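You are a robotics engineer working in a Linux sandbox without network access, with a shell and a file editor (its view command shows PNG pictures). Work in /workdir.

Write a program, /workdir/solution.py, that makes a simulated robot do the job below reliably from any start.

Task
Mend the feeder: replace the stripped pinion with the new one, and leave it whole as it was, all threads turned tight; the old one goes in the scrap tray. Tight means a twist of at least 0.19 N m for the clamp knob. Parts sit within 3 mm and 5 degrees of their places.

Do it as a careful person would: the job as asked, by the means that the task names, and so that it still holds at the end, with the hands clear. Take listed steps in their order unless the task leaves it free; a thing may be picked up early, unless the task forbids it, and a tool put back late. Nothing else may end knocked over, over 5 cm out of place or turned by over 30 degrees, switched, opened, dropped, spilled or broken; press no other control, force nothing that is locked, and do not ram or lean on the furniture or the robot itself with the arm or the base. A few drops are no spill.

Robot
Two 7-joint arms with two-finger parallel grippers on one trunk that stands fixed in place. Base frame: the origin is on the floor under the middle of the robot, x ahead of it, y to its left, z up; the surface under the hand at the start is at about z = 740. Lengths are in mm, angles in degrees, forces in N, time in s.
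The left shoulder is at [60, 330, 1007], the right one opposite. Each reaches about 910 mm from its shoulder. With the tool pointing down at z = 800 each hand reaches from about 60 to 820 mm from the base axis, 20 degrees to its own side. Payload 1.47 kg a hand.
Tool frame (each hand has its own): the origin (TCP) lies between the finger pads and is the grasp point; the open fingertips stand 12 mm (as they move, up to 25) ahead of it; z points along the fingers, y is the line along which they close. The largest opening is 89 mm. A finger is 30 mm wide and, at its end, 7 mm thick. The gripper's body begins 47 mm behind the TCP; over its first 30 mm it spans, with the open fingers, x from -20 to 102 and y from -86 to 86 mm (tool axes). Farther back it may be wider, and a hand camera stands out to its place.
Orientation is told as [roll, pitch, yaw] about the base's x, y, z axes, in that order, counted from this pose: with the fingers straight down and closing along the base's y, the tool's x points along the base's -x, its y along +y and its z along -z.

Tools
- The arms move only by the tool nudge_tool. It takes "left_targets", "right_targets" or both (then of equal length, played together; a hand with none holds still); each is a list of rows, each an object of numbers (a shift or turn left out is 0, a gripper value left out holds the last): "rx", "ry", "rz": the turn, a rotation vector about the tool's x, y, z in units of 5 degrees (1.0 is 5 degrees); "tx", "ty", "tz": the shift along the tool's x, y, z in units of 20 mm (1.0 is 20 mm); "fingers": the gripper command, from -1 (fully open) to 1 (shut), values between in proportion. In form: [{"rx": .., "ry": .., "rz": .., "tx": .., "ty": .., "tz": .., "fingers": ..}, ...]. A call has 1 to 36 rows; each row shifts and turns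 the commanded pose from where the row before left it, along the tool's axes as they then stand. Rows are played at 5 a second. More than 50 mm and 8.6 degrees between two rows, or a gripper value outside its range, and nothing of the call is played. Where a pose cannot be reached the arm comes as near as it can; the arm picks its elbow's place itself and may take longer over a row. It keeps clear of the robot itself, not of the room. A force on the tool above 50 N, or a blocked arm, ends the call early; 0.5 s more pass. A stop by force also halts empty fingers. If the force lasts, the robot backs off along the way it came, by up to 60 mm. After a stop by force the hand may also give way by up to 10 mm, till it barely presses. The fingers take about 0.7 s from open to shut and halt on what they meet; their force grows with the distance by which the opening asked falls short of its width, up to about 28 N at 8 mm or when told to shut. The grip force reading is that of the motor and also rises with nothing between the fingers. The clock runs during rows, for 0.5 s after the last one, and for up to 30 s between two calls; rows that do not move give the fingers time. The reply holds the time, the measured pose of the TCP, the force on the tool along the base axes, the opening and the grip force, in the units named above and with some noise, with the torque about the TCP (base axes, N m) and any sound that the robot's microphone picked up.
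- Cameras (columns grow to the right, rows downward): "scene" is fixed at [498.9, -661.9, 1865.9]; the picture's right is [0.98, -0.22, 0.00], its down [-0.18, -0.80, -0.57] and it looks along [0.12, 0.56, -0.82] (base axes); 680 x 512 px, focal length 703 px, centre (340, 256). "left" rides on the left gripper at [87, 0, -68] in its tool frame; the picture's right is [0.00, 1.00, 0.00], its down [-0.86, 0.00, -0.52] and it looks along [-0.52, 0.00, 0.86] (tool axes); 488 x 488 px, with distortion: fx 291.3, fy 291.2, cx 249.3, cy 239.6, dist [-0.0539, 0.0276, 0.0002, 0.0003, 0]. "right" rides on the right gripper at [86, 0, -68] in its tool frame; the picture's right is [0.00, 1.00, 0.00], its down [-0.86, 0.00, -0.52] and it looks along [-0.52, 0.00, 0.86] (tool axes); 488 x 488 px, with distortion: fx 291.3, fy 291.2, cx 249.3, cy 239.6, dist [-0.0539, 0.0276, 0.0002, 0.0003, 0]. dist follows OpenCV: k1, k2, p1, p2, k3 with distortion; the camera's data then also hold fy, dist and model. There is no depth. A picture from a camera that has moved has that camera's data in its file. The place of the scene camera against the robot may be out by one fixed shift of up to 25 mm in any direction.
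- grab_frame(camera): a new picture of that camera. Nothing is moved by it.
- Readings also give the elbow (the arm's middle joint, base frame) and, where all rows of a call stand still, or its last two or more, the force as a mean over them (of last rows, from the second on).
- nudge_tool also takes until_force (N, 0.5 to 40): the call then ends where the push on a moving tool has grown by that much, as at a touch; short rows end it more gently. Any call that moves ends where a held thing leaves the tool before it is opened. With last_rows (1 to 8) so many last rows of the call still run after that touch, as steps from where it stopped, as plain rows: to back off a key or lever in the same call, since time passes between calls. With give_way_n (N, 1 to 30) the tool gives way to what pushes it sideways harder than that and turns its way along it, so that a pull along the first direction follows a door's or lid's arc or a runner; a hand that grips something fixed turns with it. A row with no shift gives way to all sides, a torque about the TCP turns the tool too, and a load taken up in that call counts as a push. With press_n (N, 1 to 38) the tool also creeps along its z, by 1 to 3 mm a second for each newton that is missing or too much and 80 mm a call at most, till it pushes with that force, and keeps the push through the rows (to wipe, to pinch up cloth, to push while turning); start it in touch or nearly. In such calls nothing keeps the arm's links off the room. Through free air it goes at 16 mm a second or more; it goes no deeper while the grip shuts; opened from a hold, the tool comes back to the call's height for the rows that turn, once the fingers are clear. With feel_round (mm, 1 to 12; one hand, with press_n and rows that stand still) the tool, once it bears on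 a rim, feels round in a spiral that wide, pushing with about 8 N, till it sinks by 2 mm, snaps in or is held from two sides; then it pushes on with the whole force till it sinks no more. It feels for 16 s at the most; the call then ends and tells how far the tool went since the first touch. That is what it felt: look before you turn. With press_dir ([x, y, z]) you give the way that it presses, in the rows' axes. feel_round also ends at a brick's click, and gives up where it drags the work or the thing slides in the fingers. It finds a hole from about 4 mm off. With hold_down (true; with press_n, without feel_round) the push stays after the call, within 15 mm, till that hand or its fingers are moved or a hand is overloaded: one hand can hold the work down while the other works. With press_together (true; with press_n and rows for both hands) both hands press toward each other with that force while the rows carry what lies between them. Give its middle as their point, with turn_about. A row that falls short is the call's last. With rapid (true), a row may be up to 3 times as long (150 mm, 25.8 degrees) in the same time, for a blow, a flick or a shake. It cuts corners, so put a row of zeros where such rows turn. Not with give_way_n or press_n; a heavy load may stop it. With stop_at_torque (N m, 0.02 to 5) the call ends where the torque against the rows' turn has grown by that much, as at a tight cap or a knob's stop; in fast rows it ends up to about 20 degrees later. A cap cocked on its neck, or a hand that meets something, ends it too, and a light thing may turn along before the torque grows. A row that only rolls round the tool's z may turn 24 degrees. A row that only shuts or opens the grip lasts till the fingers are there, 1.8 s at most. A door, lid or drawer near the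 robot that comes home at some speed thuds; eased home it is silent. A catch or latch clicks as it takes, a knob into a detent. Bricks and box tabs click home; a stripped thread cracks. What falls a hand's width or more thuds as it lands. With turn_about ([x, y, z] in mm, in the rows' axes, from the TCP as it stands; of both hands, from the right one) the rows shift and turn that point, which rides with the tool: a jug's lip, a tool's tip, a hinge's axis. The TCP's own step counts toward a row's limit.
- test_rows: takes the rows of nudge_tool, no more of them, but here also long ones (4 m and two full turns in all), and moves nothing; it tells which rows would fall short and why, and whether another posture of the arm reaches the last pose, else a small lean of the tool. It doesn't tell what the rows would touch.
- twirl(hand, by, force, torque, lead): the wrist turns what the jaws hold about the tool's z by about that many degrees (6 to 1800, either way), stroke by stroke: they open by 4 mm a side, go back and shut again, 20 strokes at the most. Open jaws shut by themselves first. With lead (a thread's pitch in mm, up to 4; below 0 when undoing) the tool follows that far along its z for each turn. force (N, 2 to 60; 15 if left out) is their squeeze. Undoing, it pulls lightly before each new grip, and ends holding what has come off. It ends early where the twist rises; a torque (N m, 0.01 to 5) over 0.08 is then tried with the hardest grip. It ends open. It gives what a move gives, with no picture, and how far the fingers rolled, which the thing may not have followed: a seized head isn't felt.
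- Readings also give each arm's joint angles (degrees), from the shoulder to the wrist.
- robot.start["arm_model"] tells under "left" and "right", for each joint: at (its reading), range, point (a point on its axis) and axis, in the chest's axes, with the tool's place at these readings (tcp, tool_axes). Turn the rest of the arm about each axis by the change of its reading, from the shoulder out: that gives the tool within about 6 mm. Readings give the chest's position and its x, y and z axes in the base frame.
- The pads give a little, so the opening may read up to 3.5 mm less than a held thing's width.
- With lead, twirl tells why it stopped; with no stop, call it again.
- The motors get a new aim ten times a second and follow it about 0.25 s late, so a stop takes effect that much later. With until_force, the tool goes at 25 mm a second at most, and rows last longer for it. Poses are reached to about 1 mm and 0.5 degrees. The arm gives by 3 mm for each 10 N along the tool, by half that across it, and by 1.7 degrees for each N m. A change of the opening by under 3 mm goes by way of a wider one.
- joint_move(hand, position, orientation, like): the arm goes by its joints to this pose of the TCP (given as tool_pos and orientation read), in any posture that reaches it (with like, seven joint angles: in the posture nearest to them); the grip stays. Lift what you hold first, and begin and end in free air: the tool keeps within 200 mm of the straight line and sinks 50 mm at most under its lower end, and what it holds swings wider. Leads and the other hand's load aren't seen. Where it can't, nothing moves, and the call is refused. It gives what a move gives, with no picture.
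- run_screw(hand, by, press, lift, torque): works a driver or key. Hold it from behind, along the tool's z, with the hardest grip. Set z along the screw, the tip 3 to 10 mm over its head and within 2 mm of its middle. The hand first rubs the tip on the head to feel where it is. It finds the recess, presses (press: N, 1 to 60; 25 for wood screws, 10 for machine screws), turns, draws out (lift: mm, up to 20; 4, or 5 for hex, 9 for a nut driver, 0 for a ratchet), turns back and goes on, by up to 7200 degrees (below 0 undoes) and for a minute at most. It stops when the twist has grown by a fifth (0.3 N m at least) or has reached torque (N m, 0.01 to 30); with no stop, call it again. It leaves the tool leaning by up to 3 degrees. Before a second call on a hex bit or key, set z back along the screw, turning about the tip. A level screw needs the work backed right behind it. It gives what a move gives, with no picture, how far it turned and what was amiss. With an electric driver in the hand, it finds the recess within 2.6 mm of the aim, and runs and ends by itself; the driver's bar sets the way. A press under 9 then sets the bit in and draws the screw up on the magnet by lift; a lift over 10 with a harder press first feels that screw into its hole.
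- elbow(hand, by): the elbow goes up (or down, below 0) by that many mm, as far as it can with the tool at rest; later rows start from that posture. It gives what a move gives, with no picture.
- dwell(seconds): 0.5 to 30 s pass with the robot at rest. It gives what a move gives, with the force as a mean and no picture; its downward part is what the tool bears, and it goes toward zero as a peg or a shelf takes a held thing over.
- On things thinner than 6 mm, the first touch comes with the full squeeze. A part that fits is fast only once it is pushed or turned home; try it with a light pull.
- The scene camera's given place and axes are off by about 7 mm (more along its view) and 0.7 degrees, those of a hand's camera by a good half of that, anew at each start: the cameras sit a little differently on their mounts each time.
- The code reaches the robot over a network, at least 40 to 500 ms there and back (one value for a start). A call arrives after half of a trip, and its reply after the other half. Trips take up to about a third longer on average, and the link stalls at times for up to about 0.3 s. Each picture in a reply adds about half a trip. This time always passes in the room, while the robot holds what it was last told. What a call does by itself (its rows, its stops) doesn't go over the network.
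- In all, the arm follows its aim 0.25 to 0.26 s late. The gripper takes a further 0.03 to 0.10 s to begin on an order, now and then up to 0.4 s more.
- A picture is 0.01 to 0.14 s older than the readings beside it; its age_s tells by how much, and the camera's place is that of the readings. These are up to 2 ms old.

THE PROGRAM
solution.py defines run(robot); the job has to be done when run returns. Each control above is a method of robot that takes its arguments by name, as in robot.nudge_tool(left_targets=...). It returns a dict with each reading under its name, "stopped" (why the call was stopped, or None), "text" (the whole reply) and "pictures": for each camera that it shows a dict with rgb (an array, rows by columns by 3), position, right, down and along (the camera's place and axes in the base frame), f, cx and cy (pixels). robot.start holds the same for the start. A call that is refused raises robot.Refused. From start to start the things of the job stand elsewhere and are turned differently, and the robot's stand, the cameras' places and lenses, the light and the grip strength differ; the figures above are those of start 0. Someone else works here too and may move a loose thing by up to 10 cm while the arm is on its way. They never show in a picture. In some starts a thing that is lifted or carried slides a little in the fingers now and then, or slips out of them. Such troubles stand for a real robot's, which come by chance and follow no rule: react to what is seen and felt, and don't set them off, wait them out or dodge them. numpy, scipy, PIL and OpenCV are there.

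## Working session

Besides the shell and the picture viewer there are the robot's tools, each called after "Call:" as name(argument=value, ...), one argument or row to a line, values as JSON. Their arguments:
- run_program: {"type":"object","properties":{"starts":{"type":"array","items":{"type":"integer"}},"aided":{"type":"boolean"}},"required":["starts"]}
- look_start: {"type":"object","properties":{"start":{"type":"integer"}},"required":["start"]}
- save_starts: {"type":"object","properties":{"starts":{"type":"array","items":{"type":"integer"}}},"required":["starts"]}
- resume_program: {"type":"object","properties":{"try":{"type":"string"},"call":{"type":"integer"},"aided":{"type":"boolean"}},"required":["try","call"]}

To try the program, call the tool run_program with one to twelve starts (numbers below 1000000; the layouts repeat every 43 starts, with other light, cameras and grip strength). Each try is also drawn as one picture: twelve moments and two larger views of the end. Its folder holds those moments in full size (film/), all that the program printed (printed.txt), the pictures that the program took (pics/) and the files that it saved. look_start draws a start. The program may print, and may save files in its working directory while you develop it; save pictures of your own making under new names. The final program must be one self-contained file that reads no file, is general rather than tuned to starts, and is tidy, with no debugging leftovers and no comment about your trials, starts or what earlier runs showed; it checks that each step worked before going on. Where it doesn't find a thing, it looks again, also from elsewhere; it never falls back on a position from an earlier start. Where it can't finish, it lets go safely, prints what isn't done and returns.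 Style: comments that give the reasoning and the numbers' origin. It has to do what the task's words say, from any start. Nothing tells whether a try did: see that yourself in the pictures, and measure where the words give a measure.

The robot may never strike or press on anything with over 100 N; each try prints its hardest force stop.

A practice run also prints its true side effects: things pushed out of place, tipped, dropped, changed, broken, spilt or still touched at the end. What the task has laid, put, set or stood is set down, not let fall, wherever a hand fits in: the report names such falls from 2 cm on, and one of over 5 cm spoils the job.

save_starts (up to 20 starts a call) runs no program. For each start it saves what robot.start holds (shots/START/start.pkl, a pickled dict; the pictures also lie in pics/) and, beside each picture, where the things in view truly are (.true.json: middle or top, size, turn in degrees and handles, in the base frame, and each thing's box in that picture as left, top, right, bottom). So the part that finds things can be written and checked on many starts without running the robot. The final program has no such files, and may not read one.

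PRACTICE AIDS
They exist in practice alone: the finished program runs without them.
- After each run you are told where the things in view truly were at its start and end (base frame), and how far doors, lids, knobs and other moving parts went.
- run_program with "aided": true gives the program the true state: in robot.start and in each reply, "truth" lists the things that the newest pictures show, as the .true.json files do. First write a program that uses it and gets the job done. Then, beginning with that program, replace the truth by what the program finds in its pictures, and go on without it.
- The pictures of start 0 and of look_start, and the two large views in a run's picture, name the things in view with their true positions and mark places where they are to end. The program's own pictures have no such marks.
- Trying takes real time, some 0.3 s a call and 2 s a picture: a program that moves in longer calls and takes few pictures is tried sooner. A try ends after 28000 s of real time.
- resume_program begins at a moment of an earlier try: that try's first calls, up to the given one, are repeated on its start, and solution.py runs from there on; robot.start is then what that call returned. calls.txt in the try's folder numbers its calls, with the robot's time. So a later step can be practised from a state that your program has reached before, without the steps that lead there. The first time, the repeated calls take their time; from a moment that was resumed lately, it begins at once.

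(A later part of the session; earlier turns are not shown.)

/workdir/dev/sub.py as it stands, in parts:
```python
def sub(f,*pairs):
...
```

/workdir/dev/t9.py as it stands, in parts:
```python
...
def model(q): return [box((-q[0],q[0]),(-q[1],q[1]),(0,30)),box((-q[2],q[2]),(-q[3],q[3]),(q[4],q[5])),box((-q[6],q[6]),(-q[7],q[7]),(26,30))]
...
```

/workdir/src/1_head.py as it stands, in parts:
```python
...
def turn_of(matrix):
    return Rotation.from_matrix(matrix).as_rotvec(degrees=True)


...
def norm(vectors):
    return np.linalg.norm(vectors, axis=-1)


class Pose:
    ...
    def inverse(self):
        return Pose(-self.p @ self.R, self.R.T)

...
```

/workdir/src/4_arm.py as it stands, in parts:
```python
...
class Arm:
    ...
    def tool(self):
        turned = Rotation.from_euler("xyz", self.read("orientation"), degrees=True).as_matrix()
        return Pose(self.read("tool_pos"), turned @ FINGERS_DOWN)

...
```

```bash
cd /workdir && sed -n 1,290p src/6_job.py
```

```text
# ---------------------------------------------------------------- handling

HOVER = 45.0      # from this far above its grip the camera sees a part past the fingertips
PLAY = 13.0       # the fingers open by this much more than a part's width


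class Handling(Workplace):
    """Taking parts, carrying them and setting them down."""

    def free_spots(self, part, near):
        """Places on the bench with room round them for the fingers, in easy reach of both arms; nearest first."""
        room = cv2.distanceTransform(np.pad(self.bare, 1).astype(np.uint8), cv2.DIST_L2, 5)[1:-1, 1:-1] * CELL
        for block in self.obstacles(part):
            room = np.minimum(room, block.distance(GRID + 5 * UP))
        reach = np.max([norm((GRID - arm.shoulder)[..., :2]) for arm in self.arms], axis=0)
        cramped = np.maximum(0, part.size[0] / 2 + 40 - room)
        cost = norm((GRID - near)[..., :2]) + 8 * cramped + 6 * np.maximum(0, reach - 660)
        cost[room < 30] = np.inf
        spots = []
        while len(spots) < 6 and np.isfinite(cost.min()):
            spots.append(GRID.reshape(-1, 3)[cost.argmin()])
            cost[norm(GRID - spots[-1]) < 35] = np.inf
        return spots, room

    def bench_goals(self, part):
        """A function that lists, for given axes of the part, poses on the bench that differ from them in yaw."""
        spots, room = self.free_spots(part, part.pose.p)

        def goals(axes):
            for rank, spot in enumerate(spots):
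                for yaw in range(0, 360, 30):
                    pose = part.resting(spot, spin(yaw) @ axes)
                    cells = (pose(part.points) - GRID[0, 0])[None, :, 1::-1] / CELL
                    gap = sample(np.float32(room), cells).min()
                    if gap > 12:
                        yield 25 * rank + 4 * max(0, 35 - gap), pose
        return goals

    def usable(self, arm, pose, width, blocks):
        """The room that the open hand has on its way straight down to a pose; below 0 if it can't get there."""
        if not (arm.reaches(pose) and arm.reaches(pose.at_height(max(pose.p[2] + 20, BENCH + 130)))):
            return -1
        fingers = surface(finger_pieces(width + PLAY))
        return min(self.clearance(arm, pose.raised(up), fingers, blocks) for up in (0, 20, 45, 80)) - 1.5

    def plan(self, part, grips, goals):
        """Chooses arm, grip and goal for moving a part.  None if no grip serves at both ends.

        grips lists (cost, yaw, pitch, aside); goals(yaw) lists (cost, pose of the part).
        """
        blocks, best = self.obstacles(part), (np.inf, None)

        def strain(arm, pose):
            return 600 * max(0, arm.stretch(pose) - 0.88)

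        for cost, yaw, pitch, aside in sorted(grips):
            if cost >= best[0]:
                break
            tool, width = part.grip(yaw, pitch, aside)
            grip = part.pose.inverse() @ tool
            for arm in self.arms:
                gap = self.usable(arm, tool, width, blocks)
                wound = arm.coordinates(tool)[6]
                base = (cost + strain(arm, tool) + 20 * max(0, 5 - gap) + 20 * (arm is not self.arm)
                        + abs(abs(wound) - 120) / 10)
                if gap < 0 or base >= best[0]:
                    continue
                ends = [(base + extra + strain(arm, goal @ grip) + abs(arm.coordinates(goal @ grip)[6] - wound) / 5, goal)
                        for extra, goal in goals(arm, grip, yaw)]
                for total, goal in sorted(ends, key=lambda end: end[0]):
                    if total < best[0] and (gap := self.usable(arm, goal @ grip, width, blocks)) >= 0:
                        total += 20 * max(0, 5 - gap)
                        if total < best[0]:
                            best = (total, (arm, grip, width, goal))
        if best[1]: note("plan", part.name, round(best[0]), best[1][0].side, best[1][0].coordinates(part.pose @ best[1][1]), best[1][0].coordinates(best[1][3] @ best[1][1]))
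        return best[1]

    @staticmethod
    def any_grips(part):
        """Straight grips first; leaning ones reach farther, shifted ones get at a part beside a wall."""
        return [(4 * abs(pitch) + 8 * abs(aside) + 60 * (part.pose.tilt > 8 and k > 1 and part.pose.tilt < 172), yaw, pitch, aside)
                for k, yaw in enumerate(part.grip_yaws())
                for pitch, aside in [(0, 0), (0, 8), (0, -8), (-15, 0), (25, 10)] + [(p, 0) for p in range(10, 51, 10)]]

    def lower(self, pose):
        """Brings the open fingers down round a part, ready to stop at a touch."""
        arm = self.arm
        for stage, within in ((pose.raised(16), 1.2), (pose, 0.6)):
            if arm.move(stage, step=5, until_force=6):
                raise Trouble("the fingers met something on their way down")
            arm.settle(stage, within)

    def take(self, part, arm, grip, width):
        self.use(arm)
        self.travel(self.above(part.pose @ grip))
        arm.grip(width + PLAY)
        view = self.look()
        if not (part.near_seat(1) or self.confirm(part, view)):
            raise Trouble(f"the {part.name} is no longer where it was")
        self.lower(part.pose @ grip)
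        arm.grip(0)
        self.hold(part)
        if not -5 < arm.opening - width < 3:
            raise Trouble(f"the grip on the {part.name} reads {arm.opening} mm, not {width:.0f}")
        self.lift()

    def above(self, pose):
        """The pose raised for a look, as far as the arm reaches."""
        return next((pose.raised(up) for up in np.arange(HOVER, 20, -5) if self.arm.reaches(pose.raised(up))), pose.raised(20))

    def hold(self, part):
        self.held, self.in_hand = part, self.arm.tool.inverse() @ part.pose
        self.in_hand.p[1] -= self.in_hand(part.middle)[1]      # the fingers have centred it

    def lift(self):
        """Draws the held part straight up, clear of any stud or shaft, without forcing it."""
        top = self.arm.tool.raised(28)
        for _ in range(4):
            if self.arm.move(self.arm.tool.at_height(top.p[2]), step=4, until_force=12, give_way_n=3) in (None, "out of reach"):
                return
        part = self.held
        self.release()
        raise Trouble(f"the {part.name} does not come free")

    def carry(self, goal):
        """Brings the held part over its goal and sees whether it has slid in the fingers."""
        part, arm = self.held, self.arm
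        self.travel(self.above(goal @ self.in_hand.inverse()))
        view = self.look()
        pose, share = refine(part, arm.tool @ self.in_hand, [view], (3, 0, 3, 0, 3, 10), (16, 8, 4, 2), arm.tool.R)
        audit_hand(self, view, pose, share)
        slide = self.in_hand.inverse() @ arm.tool.inverse() @ pose
        if share > 0.5 and max(norm(slide(part.middle) - part.middle), norm(turn_of(slide.R)) / 2) > 1.5:
            self.in_hand = arm.tool.inverse() @ pose      # less than that is within the error of one picture
        return view

    def release(self):
        part, arm = self.held, self.arm
        part.pose, part.known, self.held = arm.tool @ self.in_hand, False, None
        arm.grip(min(arm.opening + PLAY, WIDE))
        arm.move(arm.tool.raised(15), step=5)
        arm.move(self.above(arm.tool.raised(-15)))

    def set_down(self, goal):
        """Lowers the held part till it bears, and only then lets go."""
        part, arm = self.held, self.arm
        target = goal @ self.in_hand.inverse()
        touched = (arm.move(target.raised(9), step=5, until_force=3.5)
                   or arm.move(target.raised(-9), step=1.5, until_force=3))
        gap = arm.tool.p[2] - target.p[2]
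        note("set down", part.name, round(gap, 1))
        if not touched or gap > 14:
            raise Trouble(f"the {part.name} did not come to rest where it should")
        self.release()
        part.pose = part.resting(part.pose(part.middle), goal.R, part.bottom(goal))
        part.known = abs(gap) < 2.5 and self.confirm(part, self.look())

    def shift(self, part, plan):
        if not plan:
            raise Trouble(f"the hands can't get at the {part.name}")
        *how, goal = plan
        self.take(part, *how)
        self.carry(goal)
        self.set_down(goal)

    def set_aside(self, part):
        """Moves a part, the same way up, to open bench."""
        goals = self.bench_goals(part)
        axes = part.pose.R
        if not part.round:      # lay it level
            axes = turn(np.degrees(np.arcsin(axes[2, 0])) * spin(part.pose.yaw)[:, 1]) @ axes

        def handy(arm, grip, yaw):
            """One that lies on its side is best left with its top towards the robot, for righting."""
            lying = part.round and 8 < part.pose.tilt < 172
            return [(cost + 3 * lying * abs(heading(-pose.R[:, 2])), pose) for cost, pose in goals(axes)]

        self.shift(part, self.plan(part, self.any_grips(part), handy))

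    def righting(self, part):
        """A plan that tips a fallen part by one face towards upright; it drops through the last few degrees itself.

        About the line of closing, the bench lets the hand swing from 52 degrees on
        one side to 28 on the camera's; across that line, by 58 degrees.
        """
        goals, pose = self.bench_goals(part), part.pose
        swing = min(pose.tilt, 80) if part.round else 58 if pose.tilt > 135 else 40
        yaws = part.grip_yaws()[:1 if part.round and pose.tilt < 172 else None]

        def tipped(arm, grip, yaw):
            axis = -spin(yaw)[:, 1] if part.round else spin(yaw)[:, 0]
            if pose.tilt < 172 and np.cross(pose.R[:, 2], UP) @ axis < 0:
                axis = -axis
            return goals(turn(swing * axis) @ pose.R)

        return self.plan(part, [(abs(wrap(yaw - 180)), yaw, max(0, swing - 28) * part.round, 0) for yaw in yaws], tipped)

    def put_by(self):
        """Sets the held part on open bench, as it is held."""
        arm, part, grip, blocks = self.arm, self.held, self.in_hand.inverse(), self.obstacles()
        goals = [(cost + abs(arm.coordinates(goal @ grip)[6] - arm.coordinates()[6]) / 5, goal)
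                 for cost, goal in self.bench_goals(part)(part.pose.R)]
        for _, goal in sorted(goals, key=lambda option: option[0]):
            if self.usable(arm, goal @ grip, arm.opening, blocks) >= 0:
                self.carry(goal)
                return self.set_down(goal)
        raise Trouble(f"there is no room to set the {part.name} down")

    def recover(self):
        """Gets the hand free and empty after a step has failed."""
        arm, part = self.arm, self.held
        if part:
            part.pose, part.known = arm.tool @ self.in_hand, False
        if part and arm.opening > 4:
            self.lift()
            self.put_by()
            part.known = False
            return
        self.held = None
        if arm.read("grip_force") > 5:
            arm.grip(arm.opening + PLAY)
        arm.move(arm.tool.raised(40), step=5, until_force=15)
        arm.rest(2)       # what has fallen comes to rest

    def persist(self, step, part):
        """Repeats a step till it says that it is done, clearing up after each mishap."""
        mishaps, unsettled = [], False
        for _ in range(30):
            try:
                if unsettled:
                    self.recover()
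                    unsettled = False
                for thing in (self.tray, part):
                    if not thing.known:
                        self.find(thing)
                if step(part):
                    return
            except Trouble as trouble:
                print(f"Trying again: {trouble}.")
                mishaps.append(str(trouble))
                unsettled = True
                if len(mishaps) > 9 or sum("not found" in mishap for mishap in mishaps) > 1:
                    raise
        raise Trouble("it did not come to an end")


# ---------------------------------------------------------------- the job

PITCH = 1.0       # of the M6 studs
TIGHT = 0.33      # N m: well over the 0.19 asked for, as the wrist's reading is good to about 0.05
KNOB_GRIP = 11 + TIP     # from a knob's seat up to the TCP, when the turning fingertips pass 2 mm over the bridge's ribs


class Job(Handling):
    """The steps.  Each does one move towards its end and tells whether that end is reached."""

    def on_feeder(self, part):
        return Block(self.feeder, box((-85, 85), (-48, 48), (35, 150))).distance(part.pose(part.points)).min() < 0

    def seated(self, part):
        """Looks whether a part sits on its seat.  Its studs or shaft leave it only the height to be wrong in."""
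        seat = Pose(part.seat.p, spin(part.pose.yaw))
        pose, share = refine(part, seat, [self.look()], (0, 0, 5, 0, 0, 5) if part.round else (1, 1, 5, 0, 0, 5))
        note("seated", part.name, round(share, 2), pose.p - seat.p)
        part.pose, part.known = seat, share > 0.45 and norm(pose.p - seat.p) < 2.2
        audit("seated", part)
        return part.known

    def reach_knob(self, knob):
        """Puts the open fingers of the nearer hand round a knob on its stud."""
        place = knob.seat.raised(KNOB_GRIP).p
        self.use(min(self.arms, key=lambda arm: arm.stretch(tool_pose(place, 0)) - 0.02 * (arm is self.arm)))
        pose = tool_pose(place, 120 * self.arm.sign)
        self.travel(self.above(pose))
        self.arm.grip(26 + PLAY)
        self.lower(pose)

    def twirl(self, knob, by, **options):
        """Centres the hand on the stud again, high enough for the way down, and turns.  Tells why that stopped."""
        arm = self.arm
        place = knob.seat.raised(KNOB_GRIP + max(0, by / 360 * PITCH - 0.5)).p
        arm.settle(tool_pose(place, arm.coordinates()[6]), 0.6)
        reply = self.link.call("twirl", hand=arm.side, by=by, force=30, lead=float(np.sign(by) * PITCH), **options)
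        note("twirl", by, reply["stopped"], reply.get("fingers rolled"), arm.tool.p)
        return reply["stopped"] or ""

    def unscrew(self, knob):
        """Turns a knob off its stud, some 6.5 turns, and sets it on the bench.

        Each call starts at the same height, so that the knob rises into a deep grip.
```

```bash
cd /workdir && sed -n 290,500p src/6_job.py; cat dev/debug.py dev/build.sh dev/sub.py
```

```text
        Each call starts at the same height, so that the knob rises into a deep grip.
        """
        self.reach_knob(knob)
        arm, stop = self.arm, ""
        for _ in range(6):
            if "come off" not in stop and "hold nothing" not in stop:
                stop = self.twirl(knob, -850)
        if "come off" not in stop:
            knob.known = False
            raise Trouble(f"the clamp knob did not come off ({stop or 'it turns on and on'})")
        arm.grip(0)
        knob.pose = Pose(arm.tool([0, 0, TIP + 7]), spin(arm.tool.yaw))
        self.hold(knob)
        self.lift()
        self.put_by()

    def remove(self, part):
        """Gets a knob or the bridge off the feeder."""
        if not self.on_feeder(part):
            return True
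        if part in self.knobs and part.near_seat(9):
            self.unscrew(part)
        else:
            self.set_aside(part)
        return False

    def scrap(self, part):
        """Gets the old pinion into the tray."""
        if self.in_tray(part.pose(part.middle)):
            return True
        goals = [(0, part.resting(self.tray.pose.p, spin(yaw) @ part.pose.R, BENCH + 4)) for yaw in range(0, 360, 30)]
        plan = self.plan(part, [grip for grip in self.any_grips(part) if grip[2] <= 20], lambda *_: goals)
        if not plan:      # no one arm reaches both: hand it over by way of the bench
            self.set_aside(part)
            return False
        *how, goal = plan
        self.take(part, *how)
        if not self.confirm(self.tray, self.carry(goal)):
            raise Trouble("the scrap tray is no longer where it was")
        self.set_down(goal)
        return False

    def fetch(self, part, seat):
        """Brings a part over a seat in a straight grip, and gives the seat turned to suit that grip.

        Where the part first has to be righted or moved into the open, does one such move and gives None.
        """
        def goals(arm, grip, _):
            """A knob needs the wrist wound back, ready for its first turn."""
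            return [(0, goal) for goal in part.alike(seat)
                    if part not in self.knobs or arm.coordinates(goal @ grip)[6] > 170 * arm.sign + 85]

        on_bench, standing = abs(part.bottom() - BENCH) < 1.5, part.pose.tilt <= 8
        if on_bench and standing and (plan := self.plan(part, [(0, yaw, 0, 0) for yaw in part.grip_yaws()], goals)):
            *how, goal = plan
            self.take(part, *how)
            self.carry(goal)
            if self.in_hand.tilt < 175:
                raise Trouble(f"the {part.name} has tipped in the fingers")
            return min(part.alike(goal), key=lambda pose: abs(wrap(pose.yaw - (self.arm.tool @ self.in_hand).yaw)))
        if on_bench and not standing and (plan := self.righting(part)):
            self.shift(part, plan)
        else:
            self.set_aside(part)
        part.known &= on_bench and standing      # one picture doesn't show which way up it is
        return None

    def offer(self, target, height):
        """Holds the part just over the tips that are to enter it, at a height over its seat."""
        if self.arm.move(target.raised(height + 4), step=4, until_force=4):
            raise Trouble(f"the {self.held.name} met something above its seat")
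        self.arm.settle(target.raised(height + 2.5), 0.4)

    def sink(self, target, force=10):
        """Lowers the part, letting the studs guide it.  Gives the height over its seat at which it stops."""
        arm = self.arm
        arm.move(arm.tool.at_height(target.p[2] - 5), step=1.5, until_force=force, give_way_n=2)
        note("sink", arm.tool.p - target.p, arm.read("contact_force"))
        return arm.tool.p[2] - target.p[2]

    def feel_round(self):
        stop = self.arm.play([{}] * 3, press_n=8, feel_round=4)
        note("feel", stop and stop[30:80], self.arm.tool.p)

    def install(self, part):
        """Puts the new pinion on its shaft or the bridge on its studs."""
        if part.near_seat(2.5):
            return True
        if not (goal := self.fetch(part, part.seat)):
            return False
        depth = 24 if part is self.new else 14      # from the tips of shaft or studs down to the seat
        arm, target = self.arm, goal @ self.in_hand.inverse()
        self.offer(target, depth)
        height = self.sink(target)
        if height > depth - 4:
            self.feel_round()
            height = self.sink(target)
        # Past the shaft's round tip, the hexagon and then the teeth may have to be turned into line.
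        for angle in (0, 4, -4, 10, -10, 17, -17, 24, 30, 36) if part is self.new else (0, 0):
            if 2.5 < height <= depth - 4:
                arm.move((goal @ Pose(R=spin(angle)) @ self.in_hand.inverse()).raised(height + 2), step=2)
                height = self.sink(target)
        if height > 2.5:
            raise Trouble(f"the {part.name} stops {height:.0f} mm above its seat")
        self.release()
        return self.seated(part)

    def start_thread(self, goal):
        """Sets the held knob on its stud, gives it its first turn without letting go, and tries it with a pull."""
        arm, knob, grip = self.arm, self.held, self.in_hand.inverse()

        def turned(pose, angles):
            return [pose @ Pose(R=spin(-angle)) @ grip for angle in angles]

        for attempt in range(3):
            self.offer(goal @ grip, 1)
            self.sink(goal @ grip, 5)
            if attempt:
                self.feel_round()
            arm.move(*turned(Pose((arm.tool @ self.in_hand).p, goal.R), np.arange(7.5, 211, 7.5)), press_n=5, give_way_n=3)
            note("first turn", arm.tool.p - (goal @ grip).p, arm.read("contact_force"))
            low = arm.tool
            if arm.move(low.raised(7), step=1, until_force=10) and arm.tool.p[2] < low.p[2] + 3:
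                knob.pose, self.held = goal, None
                arm.grip(26 + PLAY)
                return
            arm.move(*turned(goal.raised(6), (140, 70, 0)))
        raise Trouble("the clamp knob's thread did not take")

    def screw_on(self, knob):
        """Gets a knob onto its stud and turns it tight."""
        if knob.near_seat(9):
            self.reach_knob(knob)
        elif goal := self.fetch(knob, knob.seat.raised(6)):
            self.start_thread(goal)
        else:
            return False
        stop, turns = "", 0
        while not stop and turns < 12:
            stop = self.twirl(knob, 540, torque=TIGHT)
            turns += self.link.readings["fingers rolled"] / 360
        slipping = re.search(r"at about ([\d.]+) N m", stop)      # a weak grip may slip when it is tight enough
        tight = "rose to the torque" in stop or (slipping and float(slipping[1]) > 0.25)
        self.arm.grip(26 + PLAY)
        self.arm.move(self.above(self.arm.tool), step=10)
        if (self.seated(knob) or turns > 5) and tight:
            knob.known = True
            return True
        if tight:
            self.unscrew(knob)
            raise Trouble("the clamp knob bound before it was down")
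        raise Trouble(f"the clamp knob is not tight ({stop or 'it turns freely'})")

    def check_tray(self):
        """The tray and the old pinion are all that is still loose: sees that nobody has parted them."""
        if view := self.look_at(self.tray.pose.p + 12 * UP, 250):
            self.confirm(self.tray, view)
            self.confirm(self.old, view)
        self.persist(self.scrap, self.old)

    def steps(self):
        return [("finding the feeder, the new pinion and the tray", self.survey),
                ("taking the first knob off", self.persist, self.remove, self.knobs[1]),
                ("taking the second knob off", self.persist, self.remove, self.knobs[0]),
                ("taking the bridge off", self.persist, self.remove, self.bridge),
                ("putting the old pinion in the tray", self.persist, self.scrap, self.old),
                ("fitting the new pinion", self.persist, self.install, self.new),
                ("putting the bridge back", self.persist, self.install, self.bridge),
                ("tightening the first knob", self.persist, self.screw_on, self.knobs[0]),
                ("tightening the second knob", self.persist, self.screw_on, self.knobs[1]),
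                ("a last look at the tray", self.check_tray),
                ("moving the hands clear", self.park)]

    def give_up(self):
        """Leaves nothing in the hand and gets it out of the way."""
        try:
            self.recover()
        except Trouble:
            if self.held:      # then it goes on whatever is under it
                self.arm.move(self.arm.tool.at_height(BENCH + TIP), step=3, until_force=3)
                self.release()
        self.park()


def run(robot):
    job = Job(robot)
    steps = job.steps()
    try:
        while steps:
            _, step, *arguments = steps[0]
            checkpoint(job, steps)
            step(*arguments)
            steps.pop(0)
        print("The feeder is mended.")
    except Trouble as trouble:
        print(f"Stopped because {trouble}. Not done: {'; '.join(step[0] for step in steps)}.")
        try:
            job.give_up()
        except Trouble as further:
            print(f"The hand may not be clear: {further}.")


# ======== DEV ONLY ========
import builtins, pickle, time, traceback
_S = dict(n=0, k=0, truth=None, t0=time.time(), t=0)
np.set_printoptions(precision=2, suppress=True, linewidth=200, legacy='1.25')
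def note(*a):
    with open('log.txt', 'a') as f: builtins.print('[%d %.0fs]' % (_S['n'], _S['t']), *a, file=f)
    with open('trace.txt', 'a') as f: builtins.print('##', *a, file=f)
def print(*a):
    builtins.print(*a); note('PRINT', *a)
def tru(key):
    return [(t['centre'], t['yaw'], t['tilt']) for t in (_S['truth'] or []) if 'centre' in t and key in t['name']]
def _true(part, pose):
    c = pose(part.middle); T = tru(part.name)
    if not T: return 'no truth', c, round(pose.yaw), round(pose.tilt)
    t = min(T, key=lambda t: norm(c - t[0]))
    return 'true', t, 'err', np.round(c - t[0], 1), 'yaw', round(wrap(pose.yaw - t[1] + (90 if part.period == 60 else 0), part.period), 1), 'tilt', round(pose.tilt, 1)
def audit(what, part): note('  ', what, part.name, *_true(part, part.pose))
def audit_hand(job, view, pose, share):
    h = job.arm.tool.inverse() @ pose; m = job.held.middle
    note('   in hand', view.name, job.held.name, 'open', job.arm.opening, 'share', round(share, 2), 'moved', h(m) - job.in_hand(m), turn_of(h.R @ job.in_hand.R.T), '| prior', *_true(job.held, job.arm.tool @ job.in_hand), '| fit', *_true(job.held, pose)[2:])
_call = Link.call
def _logged(self, control, **k):
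    r = _call(self, control, **k); _S['n'] += 1; _S['t'] = r.get('time', _S['t'])
    if control == 'grab_frame' and r.get('truth') is not None: _S['truth'] = r['truth']
    h = k.get('hand') or k.get('camera') or ('left' if 'left_targets' in k else 'right' if 'right_targets' in k else _S.get('h', 'left'))
    if h != 'scene': _S['h'] = h
    ex = [l for l in r['text'].split('\n') if not l.startswith(('left_', 'right_', 'time', 'chest', 'left joints allow', 'right joints allow', 'taken'))]
    o = {a: (len(b) if a.endswith('targets') else b) for a, b in k.items() if a not in ('hand', 'camera')}
    o = ' '.join('%s=%s' % (a.split('_')[-1][:4], b) for a, b in o.items())
    with open('trace.txt', 'a') as f:
        if 'time' in r:
            builtins.print(_S['n'], r['time'], control[:5], h[0], o, *[str(r[h + '_' + q]).replace(' ', '') for q in ('tool_pos', 'orientation', 'contact_force', 'ft_torque', 'grip_width', 'grip_force')], 'J', [round(j) for j in r[h + '_joint angles']], ' / '.join(ex).split('; the commanded')[0][:400], file=f)
        else: builtins.print(_S['n'], 'pic', h, 'v%03d' % _S['k'], file=f)
    if any(w in r['text'] for w in ('sound', 'out of reach', 'left the', 'blocked')): note('EVENT', ' / '.join(ex)[:300])
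    return r
Link.call = _logged
_view = Arm.view
def _saved(self, reply):
    v = _view(self, reply)
    p = dict(reply['pictures'][self.side]); name = 'v%03d' % _S['k']; _S['k'] += 1
    cv2.imwrite(name + '.png', p.pop('rgb')[..., ::-1])
    pickle.dump(dict(pic=p, side=self.side, mount=self.mount.copy(), seat=(self.seat.p, self.seat.R), tool=(self.tool.p, self.tool.R), opening=self.opening, truth=reply.get('truth'), n=_S['n']), open(name + '.pkl', 'wb'))
    v.name = name
    return v
Arm.view = _saved
STATE = None
def _pp(p): return p and (p.p, p.R)
def _up(p): return p and Pose(*p)
def checkpoint(job, steps):
    note('STEP', steps[0][0])
    pickle.dump(dict(left=len(steps), feeder=_pp(job.feeder), card=_pp(job.card), bare=job.bare, arm=job.arms.index(job.arm), arms=[(a.mount, _pp(a.seat)) for a in job.arms],
        parts=[(_pp(p.pose), _pp(p.seat), p.known) for p in job.parts]), open('state%d.pkl' % _S['n'], 'wb'))
def restore(job, d):
    job.feeder, job.card, job.bare, job.arm = _up(d['feeder']), _up(d['card']), d['bare'], job.arms[d['arm']]
    for a, (m, s) in zip(job.arms, d['arms']): a.mount[:] = m; a.seat = _up(s)
    for p, (q, s, k) in zip(job.parts, d['parts']): p.pose, p.seat, p.known = _up(q), _up(s), k
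_steps = Job.steps
def _resumed(self):
    steps = _steps(self)
    if STATE:
        import base64, zlib
        d = pickle.loads(zlib.decompress(base64.b64decode(STATE))); restore(self, d); steps = steps[-d['left']:]
    return experiment(self, steps) if 'experiment' in globals() else steps
Job.steps = _resumed
_run = run
def run(robot):
    try: _run(robot)
    except Exception: note(traceback.format_exc()); raise
    finally: note('real time', round(time.time() - _S['t0']), 'cpu', round(time.process_time()), 'pics', _S['k'])
# build.sh [experiment.py|""] [state.pkl]
cd /workdir; cat src/*.py $1 dev/debug.py > solution.py
[ -n "$2" ] && python3 -c "import sys,zlib,base64;print('STATE =',base64.b64encode(zlib.compress(open('$2','rb').read())))" >> solution.py
python3 -m py_compile solution.py
def sub(f,*pairs):
    f='/workdir/'+f;s=open(f).read()
    for a,b in zip(pairs[::2],pairs[1::2]):
        if isinstance(a,tuple):
            i=s.index(a[0]);j=s.index(a[1],i) if a[1] else len(s);s=s[:i]+b+s[j:]
        else:
            assert s.count(a)==1,(f,a,s.count(a));s=s.replace(a,b)
    open(f,'w').write(s)
```

```bash
cd /workdir && python3 - <<'E'
import sys; sys.path.insert(0,'dev')
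from sub import sub
sub('src/6_job.py',
"""        if share > 0.5 and max(norm(slide(part.middle) - part.middle), norm(turn_of(slide.R)) / 2) > 1.5:
            self.in_hand = arm.tool.inverse() @ pose      # less than that is within the error of one picture
""",
"""        # Less than 2 mm is within the error of one picture, and the stripped pinion is too unlike its model.
        if share > 0.5 and part is not self.old and max(norm(slide(part.middle) - part.middle), norm(turn_of(slide.R)) / 1.5) > 2:
            self.in_hand = arm.tool.inverse() @ pose
""")
E
sh dev/build.sh; nproc; free -g | head -2
```

```text
2
               total        used        free      shared  buff/cache   available
Mem:               3           0           3           0           0           3
```

Call:
run_program(
  starts=[1,5,14,18,30,0],
  aided=true,
)

```text
start 1: the program ran to its end; ended at 1278 s after 356 calls; force stops 0; side effects: none; picture: runs/015_start1/film.png
truly, at the start (base frame, mm): new pinion middle [702.0, 166.0, 753.0], turned 166.0 degrees; gear bridge middle [605.0, 0.0, 836.0], turned -90.0 degrees; clamp knob middle [605.0, 66.0, 843.0], turned -90.0 degrees; clamp knob middle [605.0, -66.0, 843.0], turned -90.0 degrees; stripped pinion middle [605.0, 30.0, 811.0], turned -90.0 degrees; scrap tray top [528.0, -205.0, 744.0], turned -83.0 degrees; yellow relay middle [555.0, 395.0, 753.0], turned -84.0 degrees; scrap tray middle [528.0, -205.0, 755.0], turned -83.0 degrees; pad packet middle [675.0, 260.0, 751.0], turned -100.0 degrees; terminal block middle [555.0, 455.0, 751.0], turned -94.0 degrees
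truly, at the end (base frame, mm): new pinion middle [605.0, 30.0, 811.0], turned 150.0 degrees; gear bridge middle [605.0, 0.0, 836.0], turned -90.0 degrees; clamp knob middle [605.0, 66.0, 843.0], turned -120.0 degrees; clamp knob middle [605.0, -66.0, 843.0], turned -50.0 degrees; yellow relay middle [555.0, 395.0, 753.0], turned -84.0 degrees; terminal block middle [555.0, 455.0, 751.0], turned -94.0 degrees; terminal block middle [555.0, 510.0, 751.0], turned -85.0 degrees; scrap tray middle [528.0, -205.0, 755.0], turned -83.0 degrees; clip packet middle [635.0, -460.0, 751.0], turned -1.0 degrees
Trying again: the clamp knob met something above its seat.
Trying again: the clamp knob does not come free.
Trying again: the clamp knob met something above its seat.
Trying again: the clamp knob does not come free.
The feeder is mended.

start 5: the program ran to its end; ended at 1147 s after 348 calls; force stops 0; side effects: none; picture: runs/015_start5/film.png
truly, at the start (base frame, mm): new pinion middle [782.0, 30.0, 753.0], turned 51.0 degrees; gear bridge middle [655.0, -50.0, 836.0], turned -90.0 degrees; clamp knob middle [655.0, 16.0, 843.0], turned -90.0 degrees; clamp knob middle [655.0, -116.0, 843.0], turned -90.0 degrees; stripped pinion middle [655.0, -20.0, 811.0], turned -90.0 degrees; scrap tray top [548.0, -148.0, 744.0], turned -78.0 degrees; scrap tray middle [548.0, -148.0, 755.0], turned -78.0 degrees
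truly, at the end (base frame, mm): new pinion middle [655.0, -20.0, 811.0], turned 30.0 degrees; gear bridge middle [654.0, -50.0, 836.0], turned -90.0 degrees; clamp knob middle [655.0, 16.0, 843.0], turned -123.0 degrees; clamp knob middle [519.0, -156.0, 757.0], turned 131.0 degrees; stripped pinion middle [551.0, -153.0, 757.0], turned -79.0 degrees; scrap tray top [547.0, -148.0, 744.0], turned -78.0 degrees; terminal block middle [605.0, 405.0, 751.0], turned -94.0 degrees; yellow relay middle [605.0, 345.0, 753.0], turned -84.0 degrees; terminal block middle [605.0, 460.0, 751.0], turned -85.0 degrees; scrap tray middle [547.0, -148.0, 755.0], turned -78.0 degrees
Trying again: the clamp knob met something above its seat.
Trying again: the clamp knob does not come free.
Trying again: the clamp knob met something above its seat.
Trying again: a part slipped out of the fingers.
Trying again: the hands can't get at the clamp knob.
Trying again: the hands can't get at the clamp knob.
Trying again: the hands can't get at the clamp knob.
Trying again: the hands can't get at the clamp knob.
Trying again: the hands can't get at the clamp knob.
Trying again: the hands can't get at the clamp knob.
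Trying again: the hands can't get at the clamp knob.
Trying again: the hands can't get at the clamp knob.
Stopped because the hands can't get at the clamp knob. Not done: tightening the second knob; a last look at the tray; moving the hands clear.

start 14: the program ran to its end; ended at 1473 s after 425 calls; force stops 0; side effects: none; picture: runs/015_start14/film.png
truly, at the start (base frame, mm): new pinion middle [727.0, 186.0, 753.0], turned 131.0 degrees; gear bridge middle [655.0, 100.0, 836.0], turned -90.0 degrees; clamp knob middle [655.0, 166.0, 843.0], turned -90.0 degrees; clamp knob middle [655.0, 34.0, 843.0], turned -90.0 degrees; stripped pinion middle [655.0, 130.0, 811.0], turned -90.0 degrees; scrap tray top [526.0, -34.0, 744.0], turned -96.0 degrees; scrap tray middle [526.0, -34.0, 755.0], turned -96.0 degrees; yellow relay middle [605.0, 495.0, 753.0], turned -84.0 degrees; pad packet middle [725.0, 360.0, 751.0], turned -100.0 degrees; terminal block middle [605.0, 555.0, 751.0], turned -94.0 degrees; terminal block middle [605.0, 610.0, 751.0], turned -85.0 degrees; fan cover middle [740.0, 545.0, 752.0], turned -88.0 degrees
truly, at the end (base frame, mm): new pinion middle [655.0, 130.0, 811.0], turned 150.0 degrees; gear bridge middle [655.0, 100.0, 836.0], turned -90.0 degrees; clamp knob middle [655.0, 166.0, 843.0], turned -121.0 degrees; clamp knob middle [655.0, 34.0, 843.0], turned -97.0 degrees; stripped pinion middle [526.0, -34.0, 757.0], turned -90.0 degrees; scrap tray top [526.0, -34.0, 744.0], turned -96.0 degrees; yellow relay middle [605.0, 495.0, 753.0], turned -84.0 degrees; terminal block middle [605.0, 555.0, 751.0], turned -94.0 degrees
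Trying again: the clamp knob met something above its seat.
Trying again: the clamp knob does not come free.
Trying again: the grip on the clamp knob reads 0.0 mm, not 26.
Trying again: the clamp knob met something above its seat.
Trying again: the clamp knob met something above its seat.
Trying again: the clamp knob does not come free.
Trying again: the clamp knob does not come free.
The feeder is mended.

start 18: the program ran to its end; ended at 1562 s after 548 calls; force stops 0; side effects: none; picture: runs/015_start18/film.png
truly, at the start (base frame, mm): new pinion middle [743.0, 8.0, 753.0], turned 85.0 degrees; gear bridge middle [655.0, 0.0, 836.0], turned -90.0 degrees; clamp knob middle [655.0, 66.0, 843.0], turned -90.0 degrees; clamp knob middle [655.0, -66.0, 843.0], turned -90.0 degrees; stripped pinion middle [655.0, 30.0, 811.0], turned -90.0 degrees; scrap tray top [626.0, -217.0, 744.0], turned -85.0 degrees; yellow relay middle [605.0, 395.0, 753.0], turned -84.0 degrees; terminal block middle [605.0, 455.0, 751.0], turned -94.0 degrees; pad packet middle [725.0, 260.0, 751.0], turned -101.0 degrees
truly, at the end (base frame, mm): new pinion middle [655.0, 30.0, 811.0], turned 90.0 degrees; gear bridge middle [655.0, -1.0, 836.0], turned -90.0 degrees; clamp knob middle [655.0, 66.0, 843.0], turned -117.0 degrees; clamp knob middle [655.0, -66.0, 843.0], turned -25.0 degrees; stripped pinion middle [625.0, -217.0, 757.0], turned -90.0 degrees; scrap tray top [626.0, -217.0, 744.0], turned -85.0 degrees; yellow relay middle [605.0, 395.0, 753.0], turned -84.0 degrees; terminal block middle [605.0, 455.0, 751.0], turned -94.0 degrees; terminal block middle [605.0, 510.0, 751.0], turned -85.0 degrees; scrap tray middle [626.0, -217.0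, 755.0], turned -85.0 degrees
Trying again: the new pinion is no longer where it was.
Trying again: the clamp knob met something above its seat.
Trying again: the clamp knob met something above its seat.
Trying again: the clamp knob's thread did not take.
Trying again: the clamp knob met something above its seat.
Trying again: the clamp knob does not come free.
Trying again: the clamp knob met something above its seat.
Trying again: the clamp knob does not come free.
The feeder is mended.

start 30: the program ran to its end; ended at 1730 s after 608 calls; force stops 0; side effects: none; picture: runs/015_start30/film.png
truly, at the start (base frame, mm): new pinion middle [679.0, 107.0, 753.0], turned -145.0 degrees; gear bridge middle [605.0, 100.0, 836.0], turned -90.0 degrees; clamp knob middle [605.0, 166.0, 843.0], turned -90.0 degrees; clamp knob middle [605.0, 34.0, 843.0], turned -90.0 degrees; stripped pinion middle [605.0, 130.0, 811.0], turned -90.0 degrees; scrap tray top [469.0, -34.0, 744.0], turned -99.0 degrees; scrap tray middle [469.0, -34.0, 755.0], turned -99.0 degrees; pad packet middle [675.0, 360.0, 751.0], turned -100.0 degrees; yellow relay middle [555.0, 495.0, 753.0], turned -84.0 degrees; clip packet middle [635.0, -360.0, 751.0], turned -1.0 degrees
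truly, at the end (base frame, mm): new pinion middle [605.0, 130.0, 811.0], turned -150.0 degrees; gear bridge middle [606.0, 100.0, 836.0], turned -90.0 degrees; clamp knob middle [605.0, 166.0, 843.0], turned -102.0 degrees; clamp knob middle [605.0, 34.0, 843.0], turned -13.0 degrees; stripped pinion middle [469.0, -35.0, 757.0], turned -90.0 degrees; scrap tray top [469.0, -34.0, 744.0], turned -99.0 degrees; yellow relay middle [555.0, 495.0, 753.0], turned -84.0 degrees; terminal block middle [555.0, 555.0, 751.0], turned -94.0 degrees; terminal block middle [555.0, 610.0, 751.0], turned -85.0 degrees; clip packet middle [635.0, -360.0, 751.0], turned -1.0 degrees
Trying again: the gear bridge is no longer where it was.
Trying again: the clamp knob met something above its seat.
Trying again: the clamp knob's thread did not take.
Trying again: the clamp knob met something above its seat.
Trying again: the clamp knob does not come free.
Trying again: the clamp knob does not come free.
Trying again: the clamp knob's thread did not take.
Trying again: the clamp knob's thread did not take.
Trying again: the clamp knob met something above its seat.
Trying again: the clamp knob does not come free.
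The feeder is mended.

start 0: the program ran to its end; ended at 1669 s after 612 calls; force stops 0; side effects: none; picture: runs/015_start0/film.png
truly, at the start (base frame, mm): new pinion middle [538.0, 52.0, 753.0], turned 97.0 degrees; gear bridge middle [655.0, 50.0, 836.0], turned -90.0 degrees; clamp knob middle [655.0, 116.0, 843.0], turned -90.0 degrees; clamp knob middle [655.0, -16.0, 843.0], turned -90.0 degrees; stripped pinion middle [655.0, 80.0, 811.0], turned -90.0 degrees; scrap tray top [579.0, -123.0, 744.0], turned -110.0 degrees; scrap tray middle [579.0, -123.0, 755.0], turned -110.0 degrees; yellow relay middle [605.0, 445.0, 753.0], turned -84.0 degrees; pad packet middle [725.0, 310.0, 751.0], turned -100.0 degrees; clip packet middle [685.0, -410.0, 751.0], turned -1.0 degrees
truly, at the end (base frame, mm): new pinion middle [655.0, 80.0, 811.0], turned 90.0 degrees; gear bridge middle [656.0, 50.0, 836.0], turned -90.0 degrees; clamp knob middle [655.0, 116.0, 843.0], turned -120.0 degrees; clamp knob middle [655.0, -16.0, 843.0], turned -8.0 degrees; stripped pinion middle [578.0, -123.0, 757.0], turned -90.0 degrees; scrap tray top [579.0, -123.0, 744.0], turned -110.0 degrees; yellow relay middle [605.0, 445.0, 753.0], turned -84.0 degrees; terminal block middle [605.0, 505.0, 751.0], turned -94.0 degrees; terminal block middle [605.0, 560.0, 751.0], turned -85.0 degrees
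Trying again: the gear bridge is no longer where it was.
Trying again: a part slipped out of the fingers.
Trying again: the clamp knob met something above its seat.
Trying again: the clamp knob does not come free.
Trying again: the clamp knob met something above its seat.
Trying again: the clamp knob does not come free.
Trying again: the clamp knob does not come free.
Trying again: the clamp knob's thread did not take.
Trying again: the clamp knob met something above its seat.
Trying again: the clamp knob does not come free.
The feeder is mended.
```

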